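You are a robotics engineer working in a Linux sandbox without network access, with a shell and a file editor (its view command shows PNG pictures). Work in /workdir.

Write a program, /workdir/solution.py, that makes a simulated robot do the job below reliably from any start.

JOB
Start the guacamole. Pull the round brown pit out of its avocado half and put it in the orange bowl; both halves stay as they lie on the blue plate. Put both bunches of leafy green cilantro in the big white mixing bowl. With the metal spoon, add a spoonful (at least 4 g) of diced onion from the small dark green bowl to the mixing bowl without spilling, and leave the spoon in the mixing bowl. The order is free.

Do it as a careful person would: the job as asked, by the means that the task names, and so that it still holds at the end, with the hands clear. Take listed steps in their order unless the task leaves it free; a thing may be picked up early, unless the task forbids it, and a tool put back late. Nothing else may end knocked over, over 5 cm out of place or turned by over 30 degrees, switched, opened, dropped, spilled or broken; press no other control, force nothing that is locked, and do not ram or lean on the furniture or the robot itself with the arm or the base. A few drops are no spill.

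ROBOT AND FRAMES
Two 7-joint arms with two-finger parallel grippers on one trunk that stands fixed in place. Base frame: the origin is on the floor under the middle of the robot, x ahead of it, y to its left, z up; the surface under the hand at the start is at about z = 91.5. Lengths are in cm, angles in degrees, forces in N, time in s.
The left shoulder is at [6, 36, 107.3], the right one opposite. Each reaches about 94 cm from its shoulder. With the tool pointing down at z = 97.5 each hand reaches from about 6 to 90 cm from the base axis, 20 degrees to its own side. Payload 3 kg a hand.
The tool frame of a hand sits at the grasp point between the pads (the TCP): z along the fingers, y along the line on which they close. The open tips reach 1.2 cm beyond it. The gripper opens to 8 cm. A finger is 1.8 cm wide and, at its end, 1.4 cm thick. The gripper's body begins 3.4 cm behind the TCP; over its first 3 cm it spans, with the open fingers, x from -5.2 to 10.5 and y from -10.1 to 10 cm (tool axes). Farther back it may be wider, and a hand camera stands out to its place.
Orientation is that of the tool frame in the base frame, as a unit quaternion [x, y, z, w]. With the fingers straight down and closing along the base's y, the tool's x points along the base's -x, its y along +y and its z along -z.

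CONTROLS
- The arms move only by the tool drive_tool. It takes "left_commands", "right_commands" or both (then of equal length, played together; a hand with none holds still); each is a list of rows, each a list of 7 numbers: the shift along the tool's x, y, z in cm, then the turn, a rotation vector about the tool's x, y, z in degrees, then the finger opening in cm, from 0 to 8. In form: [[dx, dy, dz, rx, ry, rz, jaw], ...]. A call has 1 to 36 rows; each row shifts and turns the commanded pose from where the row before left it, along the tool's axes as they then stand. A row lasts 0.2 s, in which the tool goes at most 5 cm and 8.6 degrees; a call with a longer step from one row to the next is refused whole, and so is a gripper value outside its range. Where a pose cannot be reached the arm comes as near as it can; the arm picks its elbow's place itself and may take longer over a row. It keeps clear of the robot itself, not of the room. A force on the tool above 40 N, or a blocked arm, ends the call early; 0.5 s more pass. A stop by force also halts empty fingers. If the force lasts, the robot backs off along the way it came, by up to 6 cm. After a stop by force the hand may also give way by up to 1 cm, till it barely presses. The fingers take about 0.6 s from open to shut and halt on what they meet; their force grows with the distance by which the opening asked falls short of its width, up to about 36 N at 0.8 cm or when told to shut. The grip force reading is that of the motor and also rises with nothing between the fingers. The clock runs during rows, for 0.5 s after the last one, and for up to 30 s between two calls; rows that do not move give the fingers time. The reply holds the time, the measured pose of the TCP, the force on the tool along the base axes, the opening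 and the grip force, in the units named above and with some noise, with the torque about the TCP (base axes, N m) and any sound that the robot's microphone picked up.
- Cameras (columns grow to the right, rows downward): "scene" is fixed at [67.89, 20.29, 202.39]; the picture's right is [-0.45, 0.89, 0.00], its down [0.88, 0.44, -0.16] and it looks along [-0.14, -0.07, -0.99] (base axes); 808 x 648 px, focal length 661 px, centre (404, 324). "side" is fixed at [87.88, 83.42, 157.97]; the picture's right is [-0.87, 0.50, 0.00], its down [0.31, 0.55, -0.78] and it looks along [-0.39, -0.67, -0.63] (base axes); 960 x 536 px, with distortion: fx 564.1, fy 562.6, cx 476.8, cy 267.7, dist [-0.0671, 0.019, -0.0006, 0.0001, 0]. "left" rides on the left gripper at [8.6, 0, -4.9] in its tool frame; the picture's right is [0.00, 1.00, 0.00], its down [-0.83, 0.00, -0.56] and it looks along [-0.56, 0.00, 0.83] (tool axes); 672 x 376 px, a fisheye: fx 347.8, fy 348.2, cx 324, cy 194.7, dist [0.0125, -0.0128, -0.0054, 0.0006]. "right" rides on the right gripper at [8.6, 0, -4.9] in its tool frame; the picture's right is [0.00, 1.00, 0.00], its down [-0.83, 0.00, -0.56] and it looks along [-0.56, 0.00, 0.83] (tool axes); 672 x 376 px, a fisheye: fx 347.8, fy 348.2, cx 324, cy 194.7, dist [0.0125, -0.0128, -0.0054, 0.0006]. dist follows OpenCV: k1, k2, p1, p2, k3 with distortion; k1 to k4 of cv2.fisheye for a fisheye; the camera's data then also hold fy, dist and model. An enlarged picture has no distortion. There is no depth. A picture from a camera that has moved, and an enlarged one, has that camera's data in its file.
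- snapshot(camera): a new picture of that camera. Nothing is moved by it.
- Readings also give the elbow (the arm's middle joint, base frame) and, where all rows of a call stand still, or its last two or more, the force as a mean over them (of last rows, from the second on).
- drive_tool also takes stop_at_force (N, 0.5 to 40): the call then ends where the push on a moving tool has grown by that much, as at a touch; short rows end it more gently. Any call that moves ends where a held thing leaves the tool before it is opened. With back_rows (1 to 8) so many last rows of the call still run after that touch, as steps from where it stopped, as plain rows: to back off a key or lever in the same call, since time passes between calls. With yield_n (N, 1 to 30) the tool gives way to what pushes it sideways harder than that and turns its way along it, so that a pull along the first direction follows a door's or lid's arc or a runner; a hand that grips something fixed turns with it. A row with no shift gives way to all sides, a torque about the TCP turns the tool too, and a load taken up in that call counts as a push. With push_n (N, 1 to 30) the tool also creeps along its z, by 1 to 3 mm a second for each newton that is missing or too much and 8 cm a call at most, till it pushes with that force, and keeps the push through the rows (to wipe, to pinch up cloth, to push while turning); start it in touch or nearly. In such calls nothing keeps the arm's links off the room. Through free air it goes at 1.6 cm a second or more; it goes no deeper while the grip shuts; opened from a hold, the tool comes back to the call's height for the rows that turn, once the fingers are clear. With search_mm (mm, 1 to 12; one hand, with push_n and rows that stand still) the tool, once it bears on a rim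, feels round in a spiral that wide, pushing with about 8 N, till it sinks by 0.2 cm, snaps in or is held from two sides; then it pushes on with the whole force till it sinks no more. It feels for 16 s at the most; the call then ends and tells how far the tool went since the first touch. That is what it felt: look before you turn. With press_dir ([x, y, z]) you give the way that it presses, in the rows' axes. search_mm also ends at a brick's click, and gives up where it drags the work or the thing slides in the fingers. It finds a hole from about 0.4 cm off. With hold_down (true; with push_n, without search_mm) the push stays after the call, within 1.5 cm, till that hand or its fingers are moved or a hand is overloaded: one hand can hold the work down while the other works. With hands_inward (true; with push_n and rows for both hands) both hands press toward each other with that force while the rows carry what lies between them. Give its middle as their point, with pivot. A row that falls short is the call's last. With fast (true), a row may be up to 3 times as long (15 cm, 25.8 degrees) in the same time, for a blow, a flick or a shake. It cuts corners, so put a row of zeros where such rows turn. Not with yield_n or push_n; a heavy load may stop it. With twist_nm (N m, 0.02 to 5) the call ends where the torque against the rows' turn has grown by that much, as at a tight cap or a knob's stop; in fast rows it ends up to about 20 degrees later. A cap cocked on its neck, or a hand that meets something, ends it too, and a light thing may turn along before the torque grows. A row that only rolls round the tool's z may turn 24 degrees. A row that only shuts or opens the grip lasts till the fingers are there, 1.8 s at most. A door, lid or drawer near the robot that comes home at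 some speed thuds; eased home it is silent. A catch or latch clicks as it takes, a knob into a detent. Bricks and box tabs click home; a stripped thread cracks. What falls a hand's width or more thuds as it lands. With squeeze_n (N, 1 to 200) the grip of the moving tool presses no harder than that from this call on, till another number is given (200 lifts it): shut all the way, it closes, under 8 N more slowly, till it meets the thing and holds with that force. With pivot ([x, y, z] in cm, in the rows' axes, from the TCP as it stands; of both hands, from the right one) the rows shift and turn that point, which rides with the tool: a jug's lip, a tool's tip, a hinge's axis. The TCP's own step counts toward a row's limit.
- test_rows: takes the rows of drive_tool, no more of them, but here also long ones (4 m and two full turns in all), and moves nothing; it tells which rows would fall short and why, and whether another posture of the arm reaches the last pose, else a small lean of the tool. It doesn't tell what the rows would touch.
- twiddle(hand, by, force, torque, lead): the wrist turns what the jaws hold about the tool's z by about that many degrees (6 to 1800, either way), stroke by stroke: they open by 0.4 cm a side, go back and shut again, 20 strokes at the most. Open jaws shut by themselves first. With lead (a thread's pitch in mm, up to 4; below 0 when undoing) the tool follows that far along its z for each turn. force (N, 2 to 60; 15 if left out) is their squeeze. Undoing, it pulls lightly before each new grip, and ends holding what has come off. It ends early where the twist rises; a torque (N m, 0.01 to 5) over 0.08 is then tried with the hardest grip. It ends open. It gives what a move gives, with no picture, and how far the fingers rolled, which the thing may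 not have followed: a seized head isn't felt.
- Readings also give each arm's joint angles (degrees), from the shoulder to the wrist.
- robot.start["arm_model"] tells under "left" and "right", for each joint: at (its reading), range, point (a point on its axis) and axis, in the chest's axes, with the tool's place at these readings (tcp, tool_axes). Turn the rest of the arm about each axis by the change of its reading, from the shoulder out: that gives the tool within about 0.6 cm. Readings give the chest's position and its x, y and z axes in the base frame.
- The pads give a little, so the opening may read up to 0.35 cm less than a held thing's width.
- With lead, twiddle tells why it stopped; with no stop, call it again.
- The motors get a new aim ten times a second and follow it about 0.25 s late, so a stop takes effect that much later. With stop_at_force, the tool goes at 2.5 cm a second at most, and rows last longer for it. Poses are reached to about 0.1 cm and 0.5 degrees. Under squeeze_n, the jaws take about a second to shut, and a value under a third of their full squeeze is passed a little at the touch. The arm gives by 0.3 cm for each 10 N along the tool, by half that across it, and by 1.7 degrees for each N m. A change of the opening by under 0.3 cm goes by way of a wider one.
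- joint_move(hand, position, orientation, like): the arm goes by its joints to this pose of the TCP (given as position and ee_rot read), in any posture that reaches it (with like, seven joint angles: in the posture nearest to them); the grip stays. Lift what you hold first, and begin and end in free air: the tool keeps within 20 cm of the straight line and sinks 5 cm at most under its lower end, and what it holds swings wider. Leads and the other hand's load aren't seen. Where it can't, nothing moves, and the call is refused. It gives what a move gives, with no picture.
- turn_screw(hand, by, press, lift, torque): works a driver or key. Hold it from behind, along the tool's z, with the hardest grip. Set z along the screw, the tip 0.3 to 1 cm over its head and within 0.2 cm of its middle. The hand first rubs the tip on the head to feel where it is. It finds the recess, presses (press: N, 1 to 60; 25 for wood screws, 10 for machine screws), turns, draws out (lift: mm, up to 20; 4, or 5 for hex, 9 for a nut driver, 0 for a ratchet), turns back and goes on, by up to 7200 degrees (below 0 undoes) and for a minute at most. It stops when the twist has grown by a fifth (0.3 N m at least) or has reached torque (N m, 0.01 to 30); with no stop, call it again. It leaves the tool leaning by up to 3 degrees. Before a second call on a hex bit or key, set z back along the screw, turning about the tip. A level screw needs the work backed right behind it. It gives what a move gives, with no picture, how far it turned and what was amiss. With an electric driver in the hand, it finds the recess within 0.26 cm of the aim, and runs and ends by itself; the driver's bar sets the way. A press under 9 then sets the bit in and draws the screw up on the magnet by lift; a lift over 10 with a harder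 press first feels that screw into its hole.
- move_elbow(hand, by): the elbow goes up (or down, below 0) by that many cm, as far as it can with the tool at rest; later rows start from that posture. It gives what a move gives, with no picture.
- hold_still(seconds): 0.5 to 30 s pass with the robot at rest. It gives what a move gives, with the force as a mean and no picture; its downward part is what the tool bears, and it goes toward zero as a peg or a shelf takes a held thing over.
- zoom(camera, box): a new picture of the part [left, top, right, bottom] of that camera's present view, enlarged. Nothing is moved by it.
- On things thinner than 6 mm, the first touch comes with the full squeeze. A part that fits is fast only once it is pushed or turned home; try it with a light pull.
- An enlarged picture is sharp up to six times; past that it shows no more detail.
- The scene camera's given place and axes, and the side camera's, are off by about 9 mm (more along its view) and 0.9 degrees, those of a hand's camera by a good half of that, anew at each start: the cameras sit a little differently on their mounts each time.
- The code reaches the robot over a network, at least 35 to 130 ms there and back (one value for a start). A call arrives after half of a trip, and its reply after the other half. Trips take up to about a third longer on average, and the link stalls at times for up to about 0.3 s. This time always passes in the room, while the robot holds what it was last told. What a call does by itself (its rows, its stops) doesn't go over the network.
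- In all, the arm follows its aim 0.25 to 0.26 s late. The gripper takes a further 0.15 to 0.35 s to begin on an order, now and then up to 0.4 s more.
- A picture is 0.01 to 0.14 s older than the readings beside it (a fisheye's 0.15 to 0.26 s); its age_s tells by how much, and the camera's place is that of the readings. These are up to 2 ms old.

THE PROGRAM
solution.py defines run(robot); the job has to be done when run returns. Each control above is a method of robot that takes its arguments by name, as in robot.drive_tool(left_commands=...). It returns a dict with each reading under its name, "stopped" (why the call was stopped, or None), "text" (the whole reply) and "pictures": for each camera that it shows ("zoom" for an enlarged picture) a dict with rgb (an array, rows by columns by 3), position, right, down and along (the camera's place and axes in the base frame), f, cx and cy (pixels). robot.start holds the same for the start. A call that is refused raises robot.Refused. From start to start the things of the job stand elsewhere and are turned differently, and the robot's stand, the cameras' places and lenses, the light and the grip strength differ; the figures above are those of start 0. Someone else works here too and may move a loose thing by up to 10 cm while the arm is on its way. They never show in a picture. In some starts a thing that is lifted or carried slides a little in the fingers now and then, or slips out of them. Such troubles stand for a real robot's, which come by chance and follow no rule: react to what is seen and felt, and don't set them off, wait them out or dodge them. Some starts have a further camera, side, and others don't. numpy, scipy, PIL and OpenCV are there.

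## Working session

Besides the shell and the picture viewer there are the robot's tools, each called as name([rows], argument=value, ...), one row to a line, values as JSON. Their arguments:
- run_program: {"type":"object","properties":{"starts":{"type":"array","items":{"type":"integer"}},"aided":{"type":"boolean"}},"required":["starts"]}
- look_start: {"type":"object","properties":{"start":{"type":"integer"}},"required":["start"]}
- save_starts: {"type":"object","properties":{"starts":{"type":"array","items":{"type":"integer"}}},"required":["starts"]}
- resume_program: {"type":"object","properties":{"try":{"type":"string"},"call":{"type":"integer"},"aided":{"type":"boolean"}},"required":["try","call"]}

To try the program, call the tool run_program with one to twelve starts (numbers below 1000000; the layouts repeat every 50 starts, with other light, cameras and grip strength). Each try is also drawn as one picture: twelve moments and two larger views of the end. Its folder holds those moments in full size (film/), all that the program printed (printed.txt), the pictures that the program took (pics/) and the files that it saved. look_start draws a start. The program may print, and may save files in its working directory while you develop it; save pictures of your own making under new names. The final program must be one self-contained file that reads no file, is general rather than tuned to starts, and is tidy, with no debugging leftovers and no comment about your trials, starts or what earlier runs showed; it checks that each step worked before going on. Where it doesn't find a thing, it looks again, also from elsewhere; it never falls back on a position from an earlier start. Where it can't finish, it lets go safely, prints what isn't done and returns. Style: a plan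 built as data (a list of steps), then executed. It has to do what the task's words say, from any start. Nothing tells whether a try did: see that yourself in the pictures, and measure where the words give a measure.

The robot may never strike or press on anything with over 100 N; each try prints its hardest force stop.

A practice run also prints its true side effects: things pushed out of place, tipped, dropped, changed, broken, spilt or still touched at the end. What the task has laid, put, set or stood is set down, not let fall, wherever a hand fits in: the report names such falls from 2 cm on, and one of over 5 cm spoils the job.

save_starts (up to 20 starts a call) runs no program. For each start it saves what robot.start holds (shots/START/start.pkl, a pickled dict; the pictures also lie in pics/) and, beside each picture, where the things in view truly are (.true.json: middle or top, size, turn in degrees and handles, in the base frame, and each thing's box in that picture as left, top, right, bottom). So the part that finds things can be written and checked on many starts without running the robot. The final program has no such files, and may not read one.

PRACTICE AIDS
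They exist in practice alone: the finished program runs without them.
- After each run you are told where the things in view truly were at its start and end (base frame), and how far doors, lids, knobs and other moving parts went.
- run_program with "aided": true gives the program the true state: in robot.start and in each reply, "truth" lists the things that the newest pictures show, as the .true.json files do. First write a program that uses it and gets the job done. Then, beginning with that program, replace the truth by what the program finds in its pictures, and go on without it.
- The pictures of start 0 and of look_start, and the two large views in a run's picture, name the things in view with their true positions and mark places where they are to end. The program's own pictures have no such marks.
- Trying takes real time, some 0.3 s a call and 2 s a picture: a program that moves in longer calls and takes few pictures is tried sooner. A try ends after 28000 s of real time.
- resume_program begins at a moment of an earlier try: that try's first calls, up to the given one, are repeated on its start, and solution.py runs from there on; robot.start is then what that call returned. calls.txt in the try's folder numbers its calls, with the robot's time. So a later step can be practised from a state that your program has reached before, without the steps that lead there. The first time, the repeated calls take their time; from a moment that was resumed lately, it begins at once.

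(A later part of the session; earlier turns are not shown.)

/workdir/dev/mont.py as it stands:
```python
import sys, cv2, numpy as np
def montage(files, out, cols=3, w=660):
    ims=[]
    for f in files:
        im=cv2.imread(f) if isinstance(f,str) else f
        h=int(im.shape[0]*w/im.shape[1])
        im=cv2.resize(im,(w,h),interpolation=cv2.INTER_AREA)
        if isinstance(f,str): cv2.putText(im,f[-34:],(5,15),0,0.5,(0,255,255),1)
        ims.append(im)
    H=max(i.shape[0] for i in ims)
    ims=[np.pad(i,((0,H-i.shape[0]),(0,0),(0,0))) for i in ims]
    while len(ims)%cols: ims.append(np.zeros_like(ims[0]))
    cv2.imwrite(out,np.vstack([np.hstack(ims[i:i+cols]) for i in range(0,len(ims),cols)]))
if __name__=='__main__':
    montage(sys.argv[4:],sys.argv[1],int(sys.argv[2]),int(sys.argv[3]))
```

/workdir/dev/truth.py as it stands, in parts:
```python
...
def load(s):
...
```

```bash
cd /workdir; cat > dev/lib.py <<'E'
import numpy as np, cv2, pickle, os
from scipy.spatial.transform import Rotation as Rot
A=np.array
def unit(v):
    v=A(v,float); return v/np.linalg.norm(v)
def rot(axis,deg): return Rot.from_rotvec(unit(axis)*np.radians(deg)).as_matrix()
def heading(deg): return A([np.cos(np.radians(deg)),np.sin(np.radians(deg)),0.])
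DOWN=np.diag([-1.,1,-1])
def down(yaw=0,pitch=0):
    "yaw: way the camera looks; pitch>0: fingers point that way too"
    return rot([0,0,1],yaw)@rot([0,1,0],-pitch)@DOWN
CAM_P=A([8.6,0,-4.9]); CAM_A=unit([-0.561,0,0.828])
def view(target,yaw,elev,dist):
    "tool pose from which the camera looks at target; elev 90: straight down"
    R=down(yaw,90-elev-34.1)
    c=A(target,float)-R@CAM_A*dist
    return c-R@CAM_P,R
def rays(pic,uv):
    uv=np.atleast_2d(A(uv,float))
    K=A([[pic['f'],0,pic['cx']],[0,pic.get('fy',pic['f']),pic['cy']],[0,0,1]])
    m=pic.get('model')
    if m=='fisheye': n=cv2.fisheye.undistortPoints(uv[:,None],K,A(pic['dist'],float))[:,0]
    elif m=='radial': n=cv2.undistortPoints(uv[:,None],K,A(pic['dist'],float))[:,0]
    else: n=(uv-K[:2,2])/[K[0,0],K[1,1]]
    return n[:,:1]*pic['right']+n[:,1:]*pic['down']+pic['along']
def onplane(pic,uv,z):
    r=rays(pic,uv); return pic['position']+r*((z-pic['position'][2])/r[:,2])[:,None]
def project(pic,P):
    d=np.atleast_2d(P)-pic['position']
    x,y,z=d@pic['right'],d@pic['down'],d@pic['along']
    m=pic.get('model')
    if m=='fisheye':
        r=np.hypot(x,y)+1e-9; t=np.arctan2(r,z); k=pic['dist']
        s=t*(1+k[0]*t**2+k[1]*t**4+k[2]*t**6+k[3]*t**8)/r; a,b=x*s,y*s
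    else:
        a,b=x/z,y/z
        if m=='radial':
            k=pic['dist']; r2=a*a+b*b; g=1+k[0]*r2+k[1]*r2**2+k[4]*r2**3
            a,b=a*g+2*k[2]*a*b+k[3]*(r2+2*a*a),b*g+k[2]*(r2+2*b*b)+2*k[3]*a*b
    return np.stack([pic['cx']+pic['f']*a,pic['cy']+pic.get('fy',pic['f'])*b],-1)
class Bot:
    def __init__(s,robot):
        s.r=robot; s.last=robot.start; s.jaw={h:min(8,robot.start[h+'_gripper_width']+.02) for h in('left','right')}; s.n=0
    def pose(s,h): return A(s.last[h+'_position'],float),Rot.from_quat(s.last[h+'_ee_rot']).as_matrix()
    def rows(s,h,path,jaw):
        p,R=s.pose(h); out=[]
        for q,S in path:
            out.append([*(R.T@(q-p)),*np.degrees(Rot.from_matrix(R.T@S).as_rotvec()),jaw]); p,R=q,S
        return [[float(v) for v in r] for r in out]
    def line(s,a,b,cm=4,deg=8,ease=False):
        (p,R),(q,S)=a,b; q=A(q,float); w=Rot.from_matrix(R.T@S).as_rotvec()
        n=max(np.linalg.norm(q-p)/cm,np.degrees(np.linalg.norm(w))/deg)
        n=max(1,int(np.ceil(n*(1.58 if ease else 1))))
        t=np.arange(1,n+1)/n
        if ease: t=(1-np.cos(np.pi*t))/2
        return [(p+(q-p)*u,R@Rot.from_rotvec(w*u).as_matrix()) for u in t]
    def play(s,h,path,jaw=None,say=True,**kw):
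        if jaw is not None: s.jaw[h]=jaw
        for i in range(0,len(path),36):
            s.last=s.r.drive_tool(**{h+'_commands':s.rows(h,path[i:i+36],s.jaw[h])},**kw)
            if s.last['stopped']: break
        p,R=s.pose(h); L=s.last
        if say: print(f"t{L['time_s']} {h} at {p} err {(p-path[-1][0]).round(2)} {np.degrees(Rot.from_matrix(R.T@path[-1][1]).magnitude()):.1f}deg F {L[h+'_force']} T {L[h+'_wrist_torque']} w {L[h+'_gripper_width']} g {L[h+'_grip_force']} q {L[h+'_joint angles']} stop {L['stopped']}",[l for l in L['text'].split('\n') if 'sound' in l.lower()])
        return s.last
    def go(s,h,p,R=None,jaw=None,cm=4,deg=8,ease=False,**kw):
        a=s.pose(h)
        return s.play(h,s.line(a,(p,a[1] if R is None else R),cm,deg,ease),jaw,**kw)
    def grip(s,h,jaw,n=1,**kw): return s.play(h,[s.pose(h)]*n,jaw,**kw)
    def keep(s,pic,name):
        s.n+=1
        if name:
            cv2.imwrite(f'{name}.png',pic['rgb'][...,::-1]); pickle.dump({k:v for k,v in pic.items() if k!='rgb'}|{'read':{k:v for k,v in s.last.items() if k not in('pictures','text','arm_model')}},open(f'{name}.pkl','wb'))
        return pic
    def snap(s,cam,name=None):
        r=s.r.snapshot(camera=cam); s.lastsnap=r
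        return s.keep(r['pictures'][cam],name)
    def zoom(s,cam,box,name=None):
        r=s.r.zoom(camera=cam,box=[int(v) for v in box]); return s.keep(r['pictures']['zoom'],name)
def thing(rep,name):
    T=rep['truth']
    if isinstance(T,dict): T=T['things']
    return [t for t in T if t['name']==name]
E
cat > solution.py <<'E'
import sys, os, time
sys.path.insert(0,'/workdir/dev')
from lib import *
def run(robot):
    print(os.getcwd(), os.listdir('.'))
    b=Bot(robot); S=robot.start
    print(type(S['truth']), str(S['truth'])[:300])
    sp=A(thing(S,'spoon')[0]['centre']); pit=A(thing(S,'avocado pit')[0]['centre']); on=A(thing(S,'onion prep bowl')[0]['centre'])
    c=A(thing(S,'cilantro bunch')[0]['centre'])
    r=b.go('right',*view(c+[0,-3,0],0,90,26)); print(r['text'], r.keys(), r['pictures'].keys())
    b.snap('right','cil_top'); print(b.lastsnap['text'], b.lastsnap.keys())
    p=b.zoom('right',[150,0,520,376],'cil_topz'); print({k:(v if k!='rgb' else v.shape) for k,v in p.items()})
    b.go('right',*view(c+[-5,-3,-2],0,50,24)); b.snap('right','cil_obl'); b.zoom('right',[150,50,520,326],'cil_oblz')
    b.go('left',*view(sp,0,90,22)); b.snap('left','sp_top'); b.zoom('left',[140,130,510,260],'sp_topz')
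    b.go('left',*view(on,0,90,22)); b.zoom('left',[224,95,424,295],'on_topz')
    b.go('left',*view(pit,0,90,22)); b.zoom('left',[224,95,474,295],'pit_topz')
    b.go('left',*view(pit,0,35,24)); b.snap('left','pit_obl');b.zoom('left',[254,140,394,250],'pit_oblz')
    b.go('left',[50,40,120],down(0))
    b.go('left',[35,25,110],down(0,30))
    b.go('left',*view(sp,0,20,24)); b.snap('left','sp_obl'); b.zoom('left',[160,140,490,250],'sp_oblz')
    b.go('left',[40,45,125],down(0))
    s=S['pictures']['scene']; u=project(s,on)[0]; p=b.zoom('scene',[u[0]-50,u[1]-50,u[0]+50,u[1]+50],'on_scene'); print({k:(v if k!='rgb' else v.shape) for k,v in p.items()})
    print(robot.test_rows(left_commands=[[0,0,0,0,0,90,8],[-100,0,0,0,0,0,8]]))
E
```

```text
(no output)
```

run_program(starts=[0], aided=true)

```text
start 0: the program ran to its end; ended at 21 s after 24 calls; force stops 0; side effects: none; picture: runs/004_start0/film.png
truly, at the start (base frame, cm): avocado pit middle [77.0, 40.2, 95.3], turned 180.0 degrees; serving bowl middle [53.5, 45.7, 94.3], turned 121.0 degrees; cilantro bunch middle [69.8, -21.5, 96.7], turned 180.0 degrees; mixing bowl middle [77.0, 19.5, 96.3], turned 180.0 degrees; cilantro bunch middle [69.1, -27.1, 97.3], turned 180.0 degrees; spoon middle [42.7, 15.9, 92.4], turned -93.0 degrees; onion prep bowl middle [59.5, 17.0, 94.0], turned 180.0 degrees; cutting board middle [72.3, -19.0, 92.5], turned -179.0 degrees; lime half middle [65.4, -32.8, 94.8], turned -140.0 degrees; red onion middle [82.5, -14.7, 96.8], turned -160.0 degrees; lime half middle [71.8, -33.4, 94.8], turned 180.0 degrees; pepper shaker middle [83.6, -25.3, 98.0], turned -95.0 degrees; salt shaker middle [80.6, -31.2, 98.0], turned -95.0 degrees
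truly, at the end (base frame, cm): avocado pit middle [77.0, 40.2, 95.3], turned 180.0 degrees; serving bowl middle [53.5, 45.7, 94.3], turned 121.0 degrees; cilantro bunch middle [69.8, -21.5, 96.7], turned 180.0 degrees; mixing bowl middle [77.0, 19.5, 96.3], turned 180.0 degrees; cilantro bunch middle [69.1, -27.1, 97.3], turned 180.0 degrees; spoon middle [42.7, 15.9, 92.4], turned -93.0 degrees; onion prep bowl middle [59.5, 17.0, 94.0], turned 180.0 degrees; lime half middle [65.4, -32.8, 94.8], turned -140.0 degrees; lime half middle [71.8, -33.4, 94.8], turned 180.0 degrees; cutting board middle [72.3, -19.0, 92.5], turned -179.0 degrees; salt shaker middle [80.6, -31.2, 98.0], turned -95.0 degrees; pepper shaker middle [83.6, -25.3, 98.0], turned -95.0 degrees; red onion middle [82.5, -14.7, 96.8], turned -160.0 degrees; dishwasher start button middle [51.2, -14.0, 82.5], slid to -0.0 (shut 0.0, open 0.2); dishwasher power button middle [51.2, -8.0, 82.5], slid to -0.0 (shut 0.0, open 0.2); honey bottle middle [97.0, -22.2, 98.1], turned 55.0 degrees
truly, parts that move: kettle switch turns from 0 (shut) to 14 (open) degrees: 0 at the start, 0 to 0 on the way, 0 at the end; dishwasher start button slides from 0 (shut) to 2 (open) mm: -0 at the start, -0 to -0 on the way, -0 at the end; dishwasher power button slides from 0 (shut) to 2 (open) mm: -0 at the start, -0 to -0 on the way, -0 at the end
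rom here)', 'left hand would fall short': 'row 2 (row 2: the arm would meet the other arm; short by 45.4 cm and 0.0 degrees; no clear posture reaches the last pose from here)', 'truth': [{'name': 'avocado pit', 'centre': [77.0, 40.2, 95.3], 'size': [3.5, 3.5, 3.8], 'yaw': 180.0, 'tilt': 0, 'foot_top_z': [93.4, 97.2]}, {'name': 'serving bowl', 'centre': [53.5, 45.7, 94.3], 'size': [14.0, 13.6, 5.6], 'yaw': 121.0, 'tilt': 0, 'foot_top_z': [91.5, 97.1]}, {'name': 'cilantro bunch', 'centre': [69.8, -21.5, 96.7], 'size': [20.8, 7.4, 6.3], 'yaw': 180.0, 'tilt': 0, 'foot_top_z': [93.5, 99.8]}, {'name': 'mixing bowl', 'centre': [77.0, 19.5, 96.3], 'size': [22.0, 22.0, 9.6], 'yaw': 180.0, 'tilt': 0, 'foot_top_z': [91.5, 101.1]}, {'name': 'cilantro bunch', 'centre': [69.1, -27.1, 97.3], 'size': [20.2, 5.6, 7.5], 'yaw': 180.0, 'tilt': 0, 'foot_top_z': [93.5, 101.0]}, {'name': 'spoon', 'centre': [42.7, 15.9, 92.4], 'size': [18.9, 3.9, 1.8], 'yaw': -93.0, 'tilt': 0, 'foot_top_z': [91.5, 93.3], 'handles': [[42.8, 18.5, 92.3]]}, {'name': 'onion prep bowl', 'centre': [59.5, 17.0, 94.0], 'size': [10.4, 10.1, 5.1], 'yaw': 180.0, 'tilt': 0, 'foot_top_z': [91.5, 96.6]}, {'name': 'lime half', 'centre': [65.4, -32.8, 94.8], 'size': [5.1, 5.1, 2.7], 'yaw': -140.0, 'tilt': 0, 'foot_top_z': [93.5, 96.2]}, {'name': 'lime half', 'centre': [71.8, -33.4, 94.8], 'size': [5.1, 5.1, 2.7], 'yaw': 180.0, 'tilt': 0, 'foot_top_z': [93.5, 96.2]}, {'name': 'cutting board', 'centre': [72.3, -19.0, 92.5], 'size': [37.7, 51.5, 2.0], 'yaw': -179.0, 'tilt': 0, 'foot_top_z': [91.5, 93.5]}, {'name': 'salt shaker', 'centre': [80.6, -31.2, 98.0], 'size': [4.0, 4.0, 9.1], 'yaw': -95.0, 'tilt': 0, 'foot_top_z': [93.5, 102.6]}, {'name': 'pepper shaker', 'centre': [83.6, -25.3, 98.0], 'size': [4.0, 4.0, 9.1], 'yaw': -95.0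, 'tilt': 0, 'foot_top_z': [93.5, 102.6]}, {'name': 'red onion', 'centre': [82.5, -14.7, 96.8], 'size': [7.5, 7.5, 6.5], 'yaw': -160.0, 'tilt': 0, 'foot_top_z': [93.5, 100.0]}, {'name': 'dishwasher start button', 'centre': [51.2, -14.0, 82.5], 'handles': [[51.0, -14.0, 82.5]], 'moves': 'slides', 'axis': [1.0, 0.0, 0.0], 'now': -0.0, 'shut_open': [0.0, 0.2]}, {'name': 'dishwasher power button', 'centre': [51.2, -8.0, 82.5], 'handles': [[51.0, -8.0, 82.5]], 'moves': 'slides', 'axis': [1.0, 0.0, 0.0], 'now': -0.0, 'shut_open': [0.0, 0.2]}, {'name': 'honey bottle', 'centre': [97.0, -22.2, 98.1], 'size': [7.2, 4.6, 12.6], 'yaw': 55.0, 'tilt': 180, 'foot_top_z': [91.8, 104.4]}], 'pictures': {}}
```

```bash
cd /workdir; ls runs/004_start0 runs/004_start0/pics; cut -c1-420 runs/004_start0/printed.txt; cat runs/004_start0/calls.txt | cut -c1-150
```

```text
runs/004_start0:
calls.txt
cil_obl.pkl
cil_obl.png
cil_oblz.pkl
cil_oblz.png
cil_top.pkl
cil_top.png
cil_topz.pkl
cil_topz.png
film
film.png
on_scene.pkl
on_scene.png
on_topz.pkl
on_topz.png
pics
pit_obl.pkl
pit_obl.png
pit_oblz.pkl
pit_oblz.png
pit_topz.pkl
pit_topz.png
printed.txt
solution.py
sp_obl.pkl
sp_obl.png
sp_oblz.pkl
sp_oblz.png
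sp_top.pkl
sp_top.png
sp_topz.pkl
sp_topz.png

runs/004_start0/pics:
000_left.json
000_left.png
000_right.json
000_right.png
000_scene.json
000_scene.png
000_side.json
000_side.png
002_right.json
002_right.png
003_zoom.json
003_zoom.png
005_right.json
005_right.png
006_zoom.json
006_zoom.png
009_left.json
009_left.png
010_zoom.json
010_zoom.png
012_zoom.json
012_zoom.png
014_zoom.json
014_zoom.png
017_left.json
017_left.png
018_zoom.json
018_zoom.png
023_left.json
023_left.png
024_zoom.json
024_zoom.png
026_zoom.json
026_zoom.png
/workdir/runs/004_start0 ['.link', 'solution.py', 'printed.txt', 'pics']
<class 'list'> [{'name': 'avocado pit', 'centre': [77.0, 40.2, 95.3], 'size': [3.5, 3.5, 3.8], 'yaw': 180.0, 'tilt': 0, 'foot_top_z': [93.4, 97.2]}, {'name': 'serving bowl', 'centre': [53.5, 45.7, 94.3], 'size': [14.0, 13.6, 5.6], 'yaw': 121.0, 'tilt': 0, 'foot_top_z': [91.5, 97.1]}, {'name': 'cilantro bunch', 'ce
t2.2 right at [ 68.54 -20.79 116.24] err [-5.63  3.71  2.42] 9.6deg F [-0.3, 0.1, -0.1] T [-0.01, -0.02, -0.03] w 7.99 g 0.0 q [11.6, 47.3, 0.4, 30.8, 5.5, 125.8, 14.2] stop None []
time_s: 2.2
left_position: [42.56, 23.27, 131.3]
left_ee_rot: [0.0, 1.0, 0.0, 0.0]
left_force: [-0.7, 0.2, 0.6]
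left_wrist_torque: [0.01, -0.01, -0.01]
left_gripper_width: 7.99
left_grip_force: 0.1
left_joint angles: [9.0, -27.6, 7.1, 110.4, 3.3, 97.0, 15.7]
left_elbow: [-1.51, 35.98, 138.9]
right_position: [68.54, -20.79, 116.24]
right_ee_rot: [0.0, 0.977, -0.002, -0.212]
right_force: [-0.3, 0.1, -0.1]
right_wrist_torque: [-0.01, -0.02, -0.03]
right_gripper_width: 7.99
right_grip_force: 0.0
right_joint angles: [11.6, 47.3, 0.4, 30.8, 5.5, 125.8, 14.2]
right_elbow: [34.06, -29.96, 122.52]
right hand out of reach, approached as far as the arm can: row 6 (row 6: the arm is stretched; short by 3.4 cm and 5.0 degrees)
right joints allow a turn about the tool's z of: [110.0, -230.0]
chest position: [-0.02, -0.0, 107.29]
chest axes: [[1.0, 0.0, 0.0001], [0.0, 1.0, 0.0], [-0.0001, 0.0, 1.0]] dict_keys(['stopped', 'text', 'time_s', 'left_position', 'left_ee_rot', 'left_force', 'left_wrist_torque', 'left_gripper_width', 'left_grip_force', 'left_joint angles', 'left_elbow', 'right_position', 'right_ee_rot', 'right_force', 'right_wrist_torque', 'right_gripper_width', 'right_grip_force', 'right_joint angles', 'right_elbow', 'right hand out
taken dict_keys(['stopped', 'text', 'taken', 'truth', 'pictures'])
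{'position': array([ 62.75, -20.61, 124.26]), 'right': array([ 1.0e-04,  1.0e+00, -2.9e-03]), 'down': array([9.860e-01, 4.000e-04, 1.668e-01]), 'along': array([ 0.1668, -0.0029, -0.986 ]), 'f': 491.7, 'cx': 311.1, 'cy': 351.1, 'age_s': 0.213, 'rgb': (672, 672, 3)}
t4.3 right at [ 58.52 -24.26 109.11] err [0.09 0.24 0.02] 0.5deg F [0.5, 0.2, 0.5] T [0.0, 0.06, -0.01] w 7.99 g 0.1 q [13.7, -5.6, -0.8, 123.6, -1.2, 56.1, 13.5] stop None []
t6.5 left at [ 47.02  16.   105.64] err [-0.05  0.1   0.12] 0.2deg F [-1.2, -0.1, 1.0] T [-0.02, -0.03, -0.01] w 7.99 g 0.0 q [10.9, 5.2, 10.1, 112.7, 10.7, 94.3, 18.8] stop None []
t8.3 left at [ 63.9   17.06 107.18] err [0.03 0.06 0.06] 0.5deg F [-1.2, 0.1, 0.7] T [0.05, -0.01, -0.01] w 7.99 g 0.1 q [9.8, 36.8, 7.7, 63.6, 5.6, 112.6, 18.5] stop None []
t9.8 left at [ 69.18  24.15 107.52] err [-12.19 -16.05  -0.9 ] 0.2deg F [-1.1, -1.2, 0.8] T [0.0, -0.02, 0.02] w 7.99 g 0.0 q [7.0, 59.2, 5.8, 23.5, 2.0, 131.0, 12.6] stop None []
t12.3 left at [ 67.32  40.05 107.23] err [ 0.2  -0.15 -0.32] 0.3deg F [0.1, -1.2, 0.8] T [-0.01, -0.04, 0.01] w 7.99 g 0.1 q [-5.7, 2.5, 1.8, 122.2, 2.7, 34.6, -6.2] stop None []
t14.3 left at [ 49.86  40.05 120.12] err [-0.14  0.05  0.12] 0.6deg F [-0.1, -0.3, -0.1] T [0.01, 0.05, 0.02] w 7.99 g 0.1 q [-6.3, -22.1, 0.9, 122.7, 0.2, 78.9, -5.2] stop None []
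t16.1 left at [ 34.91  25.01 110.18] err [-0.09  0.01  0.18] 0.2deg F [-0.3, -0.4, -0.3] T [0.03, 0.01, -0.02] w 7.99 g 0.0 q [8.4, -68.8, 19.4, 173.0, 11.4, 46.2, 14.3] stop None []
t18.4 left at [ 31.23  18.29 103.78] err [1.25 2.39 2.11] 1.6deg F [-0.6, -0.4, 0.0] T [0.01, -0.03, 0.02] w 7.99 g 0.1 q [91.8, -79.3, -43.1, 173.8, -77.0, 83.4, 91.5] stop None []
t21.1 left at [ 39.9   44.87 124.86] err [-0.1  -0.13 -0.14] 0.3deg F [0.2, 0.0, -1.0] T [-0.02, -0.02, 0.0] w 7.99 g 0.0 q [78.7, -74.5, -40.5, 121.2, -45.6, 119.4, 39.4] stop None []
{'position': array([ 67.89,  20.29, 202.39]), 'right': array([-0.4469,  0.8946,  0.    ]), 'down': array([ 0.8835,  0.4413, -0.1573]), 'along': array([-0.1407, -0.0703, -0.9876]), 'f': 4284.7, 'cx': 378.1, 'cy': 6.5, 'age_s': 0.061, 'rgb': (648, 808, 3)}
{'stopped': None, 'text': 'left hand would fall short: row 2 (row 2: the arm would meet the other arm; short by 45.4 cm and 0.0 degrees; no clear posture reaches the last pose from here)', 'left hand would fall short': 'row 2 (row 2: the arm would meet the other arm; short by 45.4 cm and 0.0 degrees; no clear posture reaches the last pose from here)', 'truth': [{'name': 'avocado pit', 'centre': [77.0, 40.2, 95.3], 's
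1 2.2 s drive_tool
2 2.3 s snapshot
3 2.4 s zoom
4 4.3 s drive_tool
5 4.4 s snapshot
6 4.5 s zoom
7 6.5 s drive_tool
8 6.6 s snapshot
9 6.7 s zoom
10 8.3 s drive_tool
11 8.4 s zoom
12 9.8 s drive_tool
13 9.9 s zoom
14 12.3 s drive_tool
15 12.4 s snapshot
16 12.5 s zoom
17 14.3 s drive_tool
18 16.1 s drive_tool
19 18.4 s drive_tool
20 18.4 s snapshot
21 18.6 s zoom
22 21.1 s drive_tool
23 21.2 s zoom
24 21.3 s test_rows
```

```bash
cd /workdir/runs/004_start0; python3 ../../dev/mont.py ../../dev/m1.png 3 660 cil_topz.png cil_oblz.png on_topz.png sp_topz.png sp_oblz.png pit_oblz.png on_scene.png sp_top.png pit_obl.png; grep -a 'right hand\|joints allow' printed.txt | cut -c1-200
```

```text
right hand out of reach, approached as far as the arm can: row 6 (row 6: the arm is stretched; short by 3.4 cm and 5.0 degrees)
right joints allow a turn about the tool's z of: [110.0, -230.0]
chest axes: [[1.0, 0.0, 0.0001], [0.0, 1.0, 0.0], [-0.0001, 0.0, 1.0]] dict_keys(['stopped', 'text', 'time_s', 'left_position', 'left_ee_rot', 'left_force', 'left_wrist_torque', 'left_gripper_width', 
```

View /workdir/dev/m1.png

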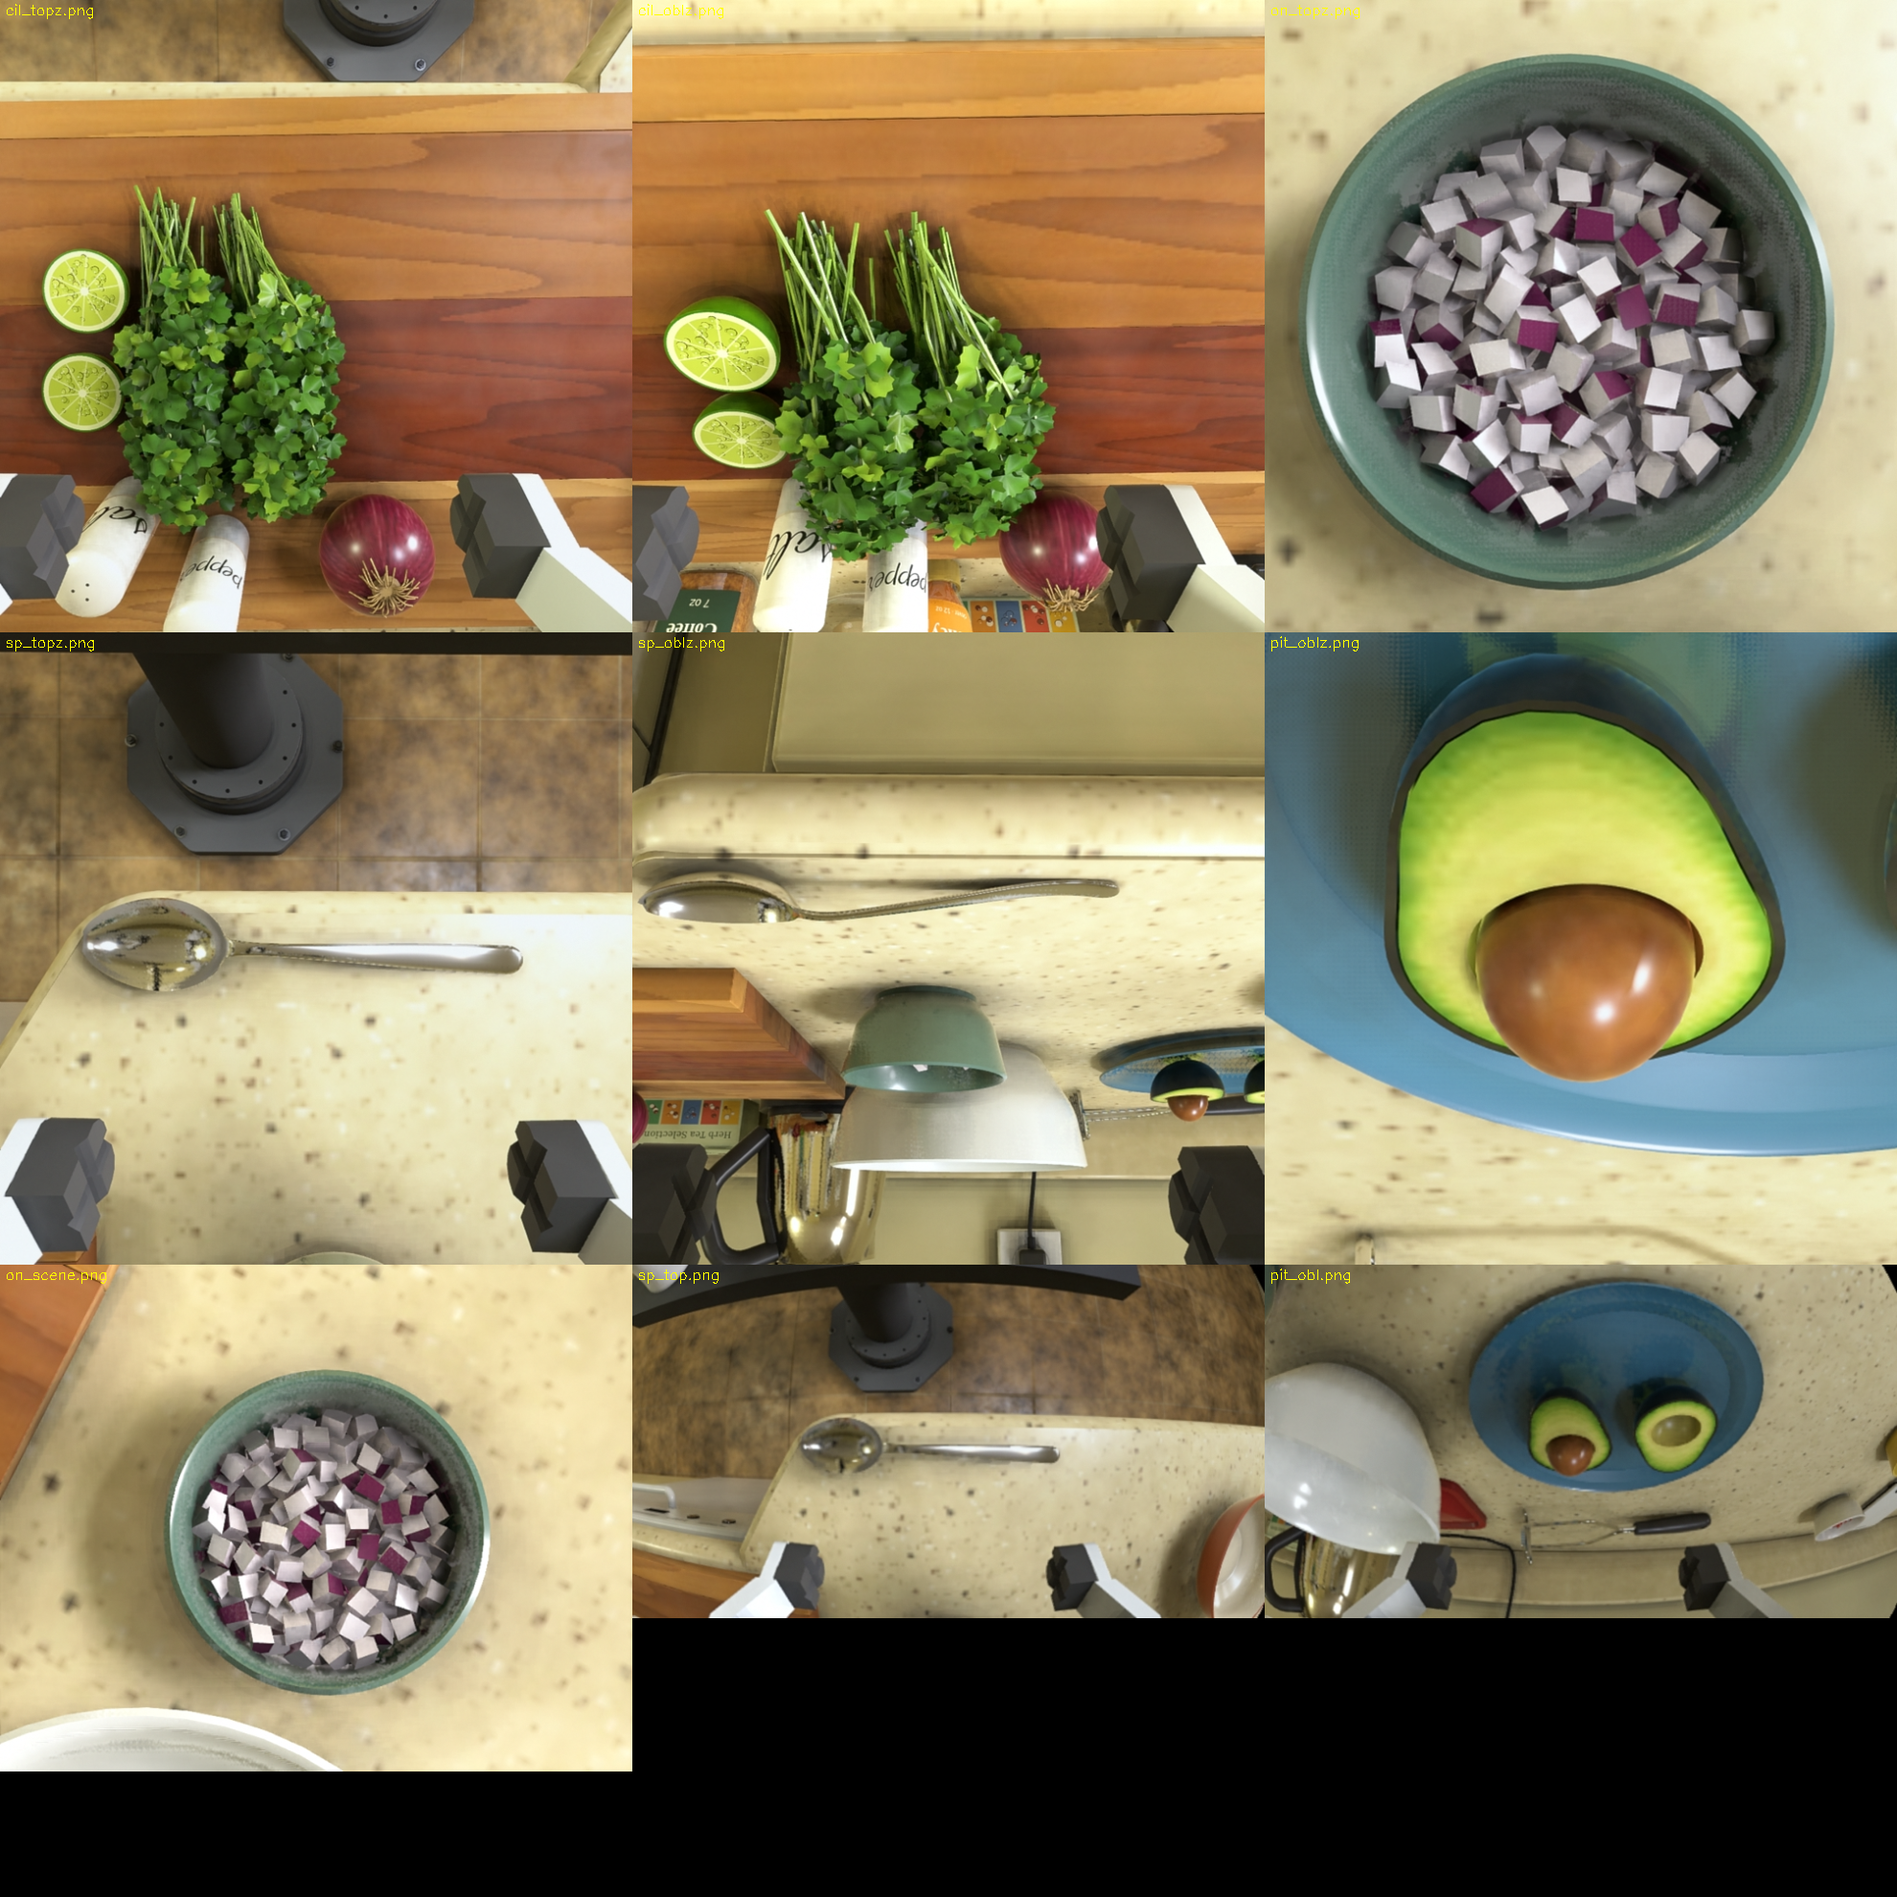

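```bash
cd /workdir/runs/004_start0; cat > ../../dev/ortho.py <<'E'
import sys; sys.path.insert(0,'/workdir/dev')
from lib import *
def ld(n):
    p=pickle.load(open(n+'.pkl','rb')); p['rgb']=cv2.imread(n+'.png')[...,::-1]; return p
def ortho(p,o,eu,ev,ur,vr,s=50,grid=1):
    us=np.arange(ur[0],ur[1],1/s); vs=np.arange(vr[1],vr[0],-1/s)
    U,V=np.meshgrid(us,vs); P=A(o)+U[...,None]*A(eu)+V[...,None]*A(ev)
    uv=project(p,P.reshape(-1,3)).reshape(*U.shape,2).astype(np.float32)
    im=np.ascontiguousarray(cv2.remap(np.ascontiguousarray(p['rgb']),uv[...,0],uv[...,1],cv2.INTER_CUBIC)[...,::-1])
    if grid:
        ov=im.copy()
        for u in np.arange(np.ceil(ur[0]),ur[1],grid):
            x=int((u-ur[0])*s); cv2.line(ov,(x,0),(x,im.shape[0]),(255,0,0),1); cv2.putText(im,'%g'%u,(x+2,12),0,.4,(0,0,255)); cv2.putText(ov,'%g'%u,(x+2,12),0,.4,(0,0,255))
        for v in np.arange(np.ceil(vr[0]),vr[1],grid):
            y=int((vr[1]-v)*s); cv2.line(ov,(0,y),(im.shape[1],y),(255,0,0),1); cv2.putText(im,'%g'%v,(2,y-2),0,.4,(0,0,255)); cv2.putText(ov,'%g'%v,(2,y-2),0,.4,(0,0,255))
        im=cv2.addWeighted(im,.65,ov,.35,0)
    return im
E
python3 - <<'E'
import sys; sys.path.insert(0,'/workdir/dev')
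from ortho import *
t=ld('sp_topz'); o=ld('sp_oblz'); print(o['position'],t['position'])
h=heading(-93); n=heading(-3)
a=ortho(t,[42.7,15.9,92.6],h,n,(-11,11),(-3,3),60)
b=ortho(o,[42.7,15.9,91.5],h,[0,0,1],(-11,11),(-1,3.5),60)
c=ortho(o,[59.5,17,91.5],[0,-1,0],[0,0,1],(-11,11),(-1.5,7.5),60)
cv2.imwrite('../../dev/m1.png',np.vstack([a,b,c]))
E
```

```text
[ 21.45  18.24 102.97] [ 42.69  16.02 114.41]
```

View /workdir/dev/m1.png

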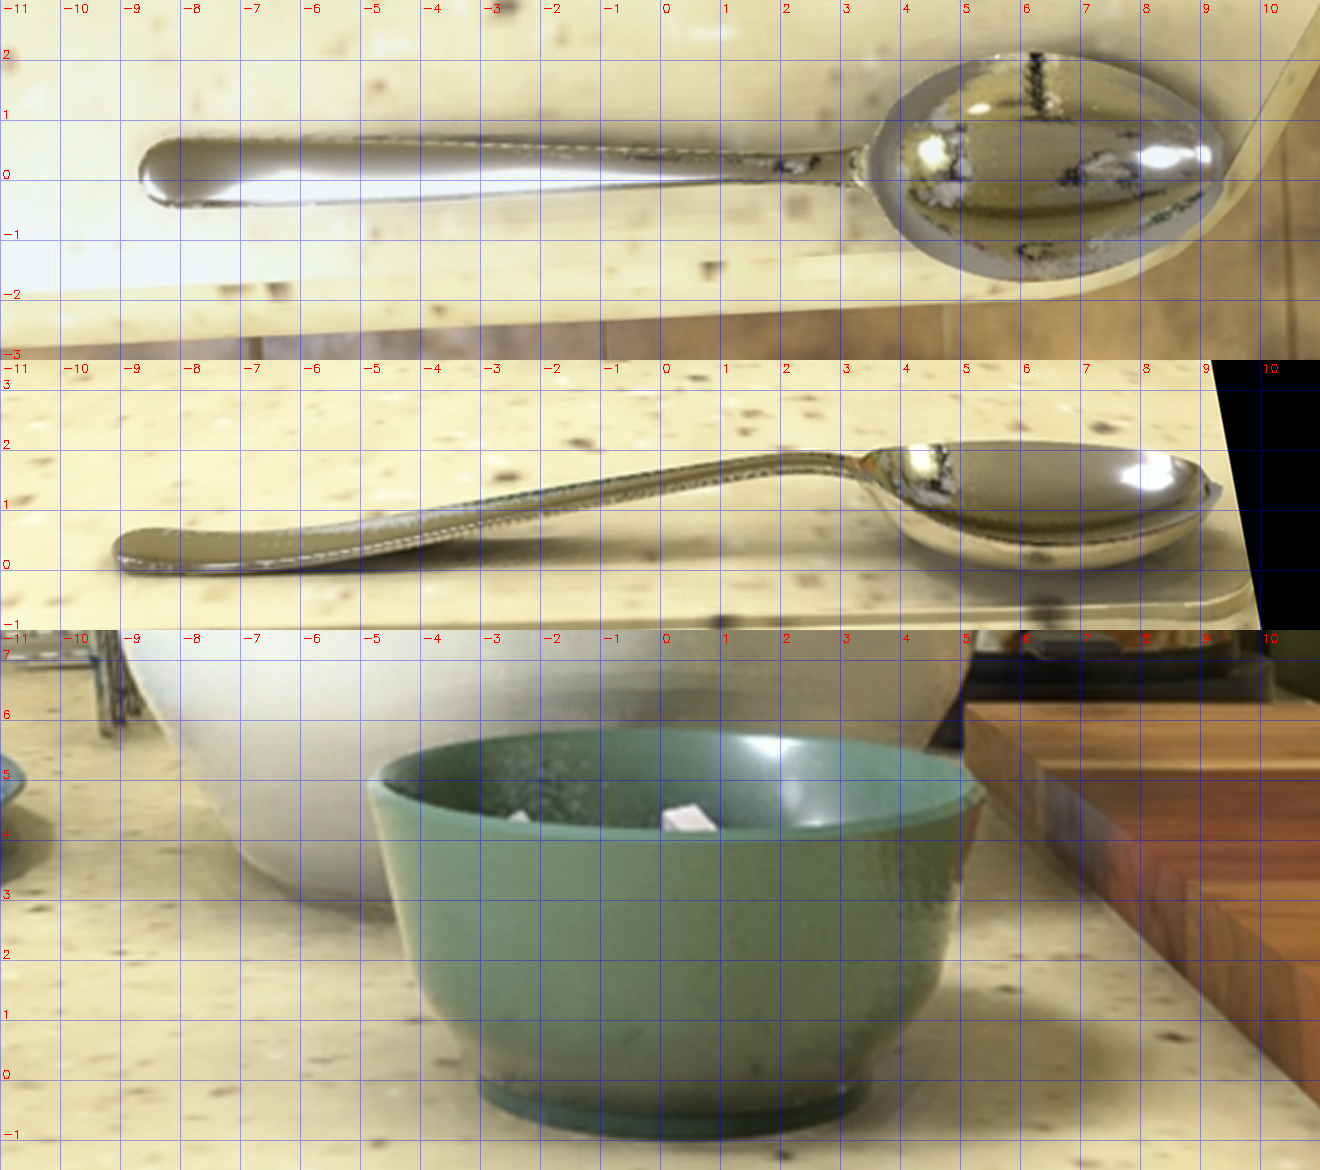

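```bash
cd /workdir; cat > solution.py <<'E'
import sys, os, time
sys.path.insert(0,'/workdir/dev')
from lib import *
def show(b,*names):
    for n in names:
        for t in thing(b.lastsnap,n): print('   ',{k:v for k,v in t.items() if k!='box'})
def run(robot):
    b=Bot(robot); S=robot.start
    pit=A(thing(S,'avocado pit')[0]['centre']); sv=A(thing(S,'serving bowl')[0]['centre'])
    side=S['pictures']['side']
    def zs(P,name,r=45):
        u=project(side,P)[0]; b.zoom('side',[u[0]-r,u[1]-r*.56,u[0]+r,u[1]+r*.56],name)
    b.go('left',pit+[-22,0,14],down(0,-25))
    b.go('left',*view(pit,0,22,30)); b.zoom('left',[254,140,394,250],'pit_low')
    b.go('left',pit+[-10,0,14],down(0))
    b.go('left',pit+[0,0,7],down(0),jaw=5.5); b.zoom('left',[224,176,424,376],'pit_above')
    b.go('left',pit+[0,0,3.],down(0))
    b.go('left',pit+[0,0,0],down(0),cm=.2,stop_at_force=2); zs(pit,'pit_touch')
    p,R=b.pose('left')
    b.go('left',p+[0,0,.15],down(0))
    b.grip('left',0,squeeze_n=15); zs(pit,'pit_grip'); b.zoom('left',[224,176,424,376],'pit_grip2')
    for i in range(4):
        b.go('left',b.pose('left')[0]+[0,0,.4],down(0),cm=.2)
        b.snap('left'); show(b,'avocado pit')
    zs(pit,'pit_lift')
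    b.go('left',b.pose('left')[0]+[0,0,3],down(0),cm=.5); zs(pit,'pit_lift2',80)
    b.snap('left'); show(b,'avocado pit')
    b.go('left',sv+[0,0,10],down(0),ease=True)
    b.go('left',sv+[0,0,4],down(0),ease=True)
    b.go('left',sv+[0,0,-1],down(0),cm=.25,stop_at_force=2)
    b.snap('left'); show(b,'avocado pit');zs(sv,'pit_set',80)
    b.grip('left',5.5)
    b.go('left',sv+[0,0,20],down(0))
    b.snap('left'); show(b,'avocado pit')
    c=min(thing(S,'cilantro bunch'),key=lambda t:-t['centre'][1]); c=A(c['centre'])
    g=A([c[0]-5.5,c[1]-1.3,95.0])
    b.go('right',g+[0,0,10],down(12),jaw=4.5); b.snap('right','c_above')
    b.go('right',g+[0,0,5],down(12))
    b.go('right',g,down(12),cm=.3,stop_at_force=4); b.snap('right','c_at'); show(b,'cilantro bunch'); zs(c,'c_at2',90)
    b.grip('right',0,squeeze_n=15); b.snap('right','c_grip'); show(b,'cilantro bunch')
    b.go('right',g+[0,0,15],down(12),cm=1.5); b.snap('right','c_up'); show(b,'cilantro bunch'); zs(c+[0,0,10],'c_up2',120)
    print(robot.hold_still(seconds=3)['text'])
E
```

```text
(no output)
```

run_program(starts=[0], aided=true)

```text
start 0: the program ran to its end; ended at 44 s after 45 calls; force stops 0; side effects: none; picture: runs/005_start0/film.png
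truly, at the start (base frame, cm): avocado pit middle [77.0, 40.2, 95.3], turned 180.0 degrees; serving bowl middle [53.5, 45.7, 94.3], turned 121.0 degrees; cilantro bunch middle [69.8, -21.5, 96.7], turned 180.0 degrees; mixing bowl middle [77.0, 19.5, 96.3], turned 180.0 degrees; cilantro bunch middle [69.1, -27.1, 97.3], turned 180.0 degrees; spoon middle [42.7, 15.9, 92.4], turned -93.0 degrees; onion prep bowl middle [59.5, 17.0, 94.0], turned 180.0 degrees; cutting board middle [72.3, -19.0, 92.5], turned -179.0 degrees; lime half middle [65.4, -32.8, 94.8], turned -140.0 degrees; red onion middle [82.5, -14.7, 96.8], turned -160.0 degrees; lime half middle [71.8, -33.4, 94.8], turned 180.0 degrees; pepper shaker middle [83.6, -25.3, 98.0], turned -95.0 degrees; salt shaker middle [80.6, -31.2, 98.0], turned -95.0 degrees
truly, at the end (base frame, cm): avocado pit middle [53.6, 45.7, 95.3], turned 179.0 degrees; serving bowl middle [53.5, 45.7, 94.3], turned 121.0 degrees; cilantro bunch middle [69.8, -21.5, 96.7], turned 180.0 degrees; mixing bowl middle [77.0, 19.4, 96.3], turned 180.0 degrees; cilantro bunch middle [69.1, -27.2, 97.3], turned -180.0 degrees; spoon middle [42.7, 15.9, 92.4], turned -93.0 degrees; onion prep bowl middle [59.5, 17.0, 94.0], turned 180.0 degrees; lime half middle [65.4, -32.8, 94.8], turned -140.0 degrees; cutting board middle [72.3, -19.0, 92.5], turned -179.0 degrees; lime half middle [71.8, -33.4, 94.8], turned 180.0 degrees; unpitted avocado flesh middle [52.4, 45.5, 93.6], turned -173.0 degrees; salt shaker middle [80.6, -31.2, 98.0], turned -95.0 degrees; pepper shaker middle [83.6, -25.3, 98.0], turned -95.0 degrees; red onion middle [82.5, -14.7, 96.8], turned -160.0 degrees; pitted avocado flesh middle [75.9, 48.0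, 93.6], turned 12.0 degrees; avocado skin middle [75.9, 48.0, 93.5], turned 12.0 degrees
truly, parts that move: dishwasher start button slides from 0 (shut) to 2 (open) mm: -0 at the start, -0 to -0 on the way, -0 at the end
t at [ 64.25 -22.59  99.96] err [-0.05  0.21 -0.04] 0.2deg F [-0.2, 0.8, 0.6] T [-0.02, -0.02, 0.03] w 4.5 g 0.0 q [14.0, 12.6, -1.0, 113.1, 0.1, 54.2, 0.9] stop None []
t35.2 right at [ 64.3  -22.59  99.51] err [0.   0.21 4.51] 0.2deg F [0.4, 0.7, -0.2] T [0.01, -0.02, 0.01] w 4.5 g 0.0 q [13.9, 13.0, -1.0, 113.2, 0.1, 53.7, 1.0] stop stopped in row 4 (right hand): the force on the tool changed by as much as was asked; the commanded pose now lies on the row's line, as far along as the tool got []
    {'name': 'cilantro bunch', 'centre': [69.8, -21.5, 96.7], 'size': [20.8, 7.4, 6.3], 'yaw': 180.0, 'tilt': 0, 'foot_top_z': [93.5, 99.8]}
    {'name': 'cilantro bunch', 'centre': [69.1, -27.1, 97.3], 'size': [20.2, 5.6, 7.5], 'yaw': -180.0, 'tilt': 0, 'foot_top_z': [93.5, 101.0]}
t38.4 right at [ 64.3  -22.61  99.52] err [ 0.   -0.02  0.01] 0.5deg F [0.4, 0.7, 0.4] T [-0.01, 0.0, 0.0] w 0.01 g 21.1 q [13.7, 13.0, -0.9, 113.1, 0.8, 53.9, 0.5] stop None []
    {'name': 'cilantro bunch', 'centre': [69.8, -21.5, 96.7], 'size': [20.8, 7.4, 6.3], 'yaw': 180.0, 'tilt': 0, 'foot_top_z': [93.5, 99.8]}
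    {'name': 'cilantro bunch', 'centre': [69.1, -27.2, 97.3], 'size': [20.2, 5.6, 7.5], 'yaw': -180.0, 'tilt': 0, 'foot_top_z': [93.5, 101.0]}
t40.5 right at [ 64.36 -22.79 110.03] err [0.06 0.01 0.03] 0.3deg F [-0.7, 0.6, -1.0] T [-0.02, -0.01, -0.01] w 0.01 g 21.8 q [13.6, 7.7, -0.8, 104.3, -0.1, 68.2, 1.0] stop None []
    {'name': 'cilantro bunch', 'centre': [69.8, -21.5, 96.7], 'size': [20.8, 7.4, 6.3], 'yaw': 180.0, 'tilt': 0, 'foot_top_z': [93.5, 99.8]}
    {'name': 'cilantro bunch', 'centre': [69.1, -27.2, 97.3], 'size': [20.2, 5.6, 7.5], 'yaw': -180.0, 'tilt': 0, 'foot_top_z': [93.5, 101.0]}
time_s: 44.3
left_position: [53.44, 45.59, 114.42]
left_ee_rot: [-0.002, 1.0, 0.002, -0.001]
left_force: [0.0, -0.1, 0.0]
left_mean force: [-0.06, 0.17, 0.07]
left_wrist_torque: [-0.01, -0.01, -0.01]
left_gripper_width: 5.56
left_grip_force: 0.1
left_joint angles: [-3.2, -13.7, -7.4, 122.7, -2.1, 70.9, -9.5]
left_elbow: [6.04, 37.16, 139.7]
right_position: [64.35, -22.78, 110.02]
right_ee_rot: [-0.104, 0.995, -0.002, -0.003]
right_force: [-0.5, -0.5, 0.3]
right_mean force: [-0.01, -0.18, 0.11]
right_wrist_torque: [0.02, 0.01, 0.0]
right_gripper_width: 0.01
right_grip_force: 20.8
right_joint angles: [13.6, 7.7, -0.8, 104.3, -0.1, 68.2, 1.0]
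right_elbow: [18.0, -33.33, 137.62]
chest position: [-0.01, -0.0, 107.29]
chest axes: [[1.0, 0.0, 0.0], [0.0, 1.0, 0.0], [0.0, 0.0, 1.0]]
```

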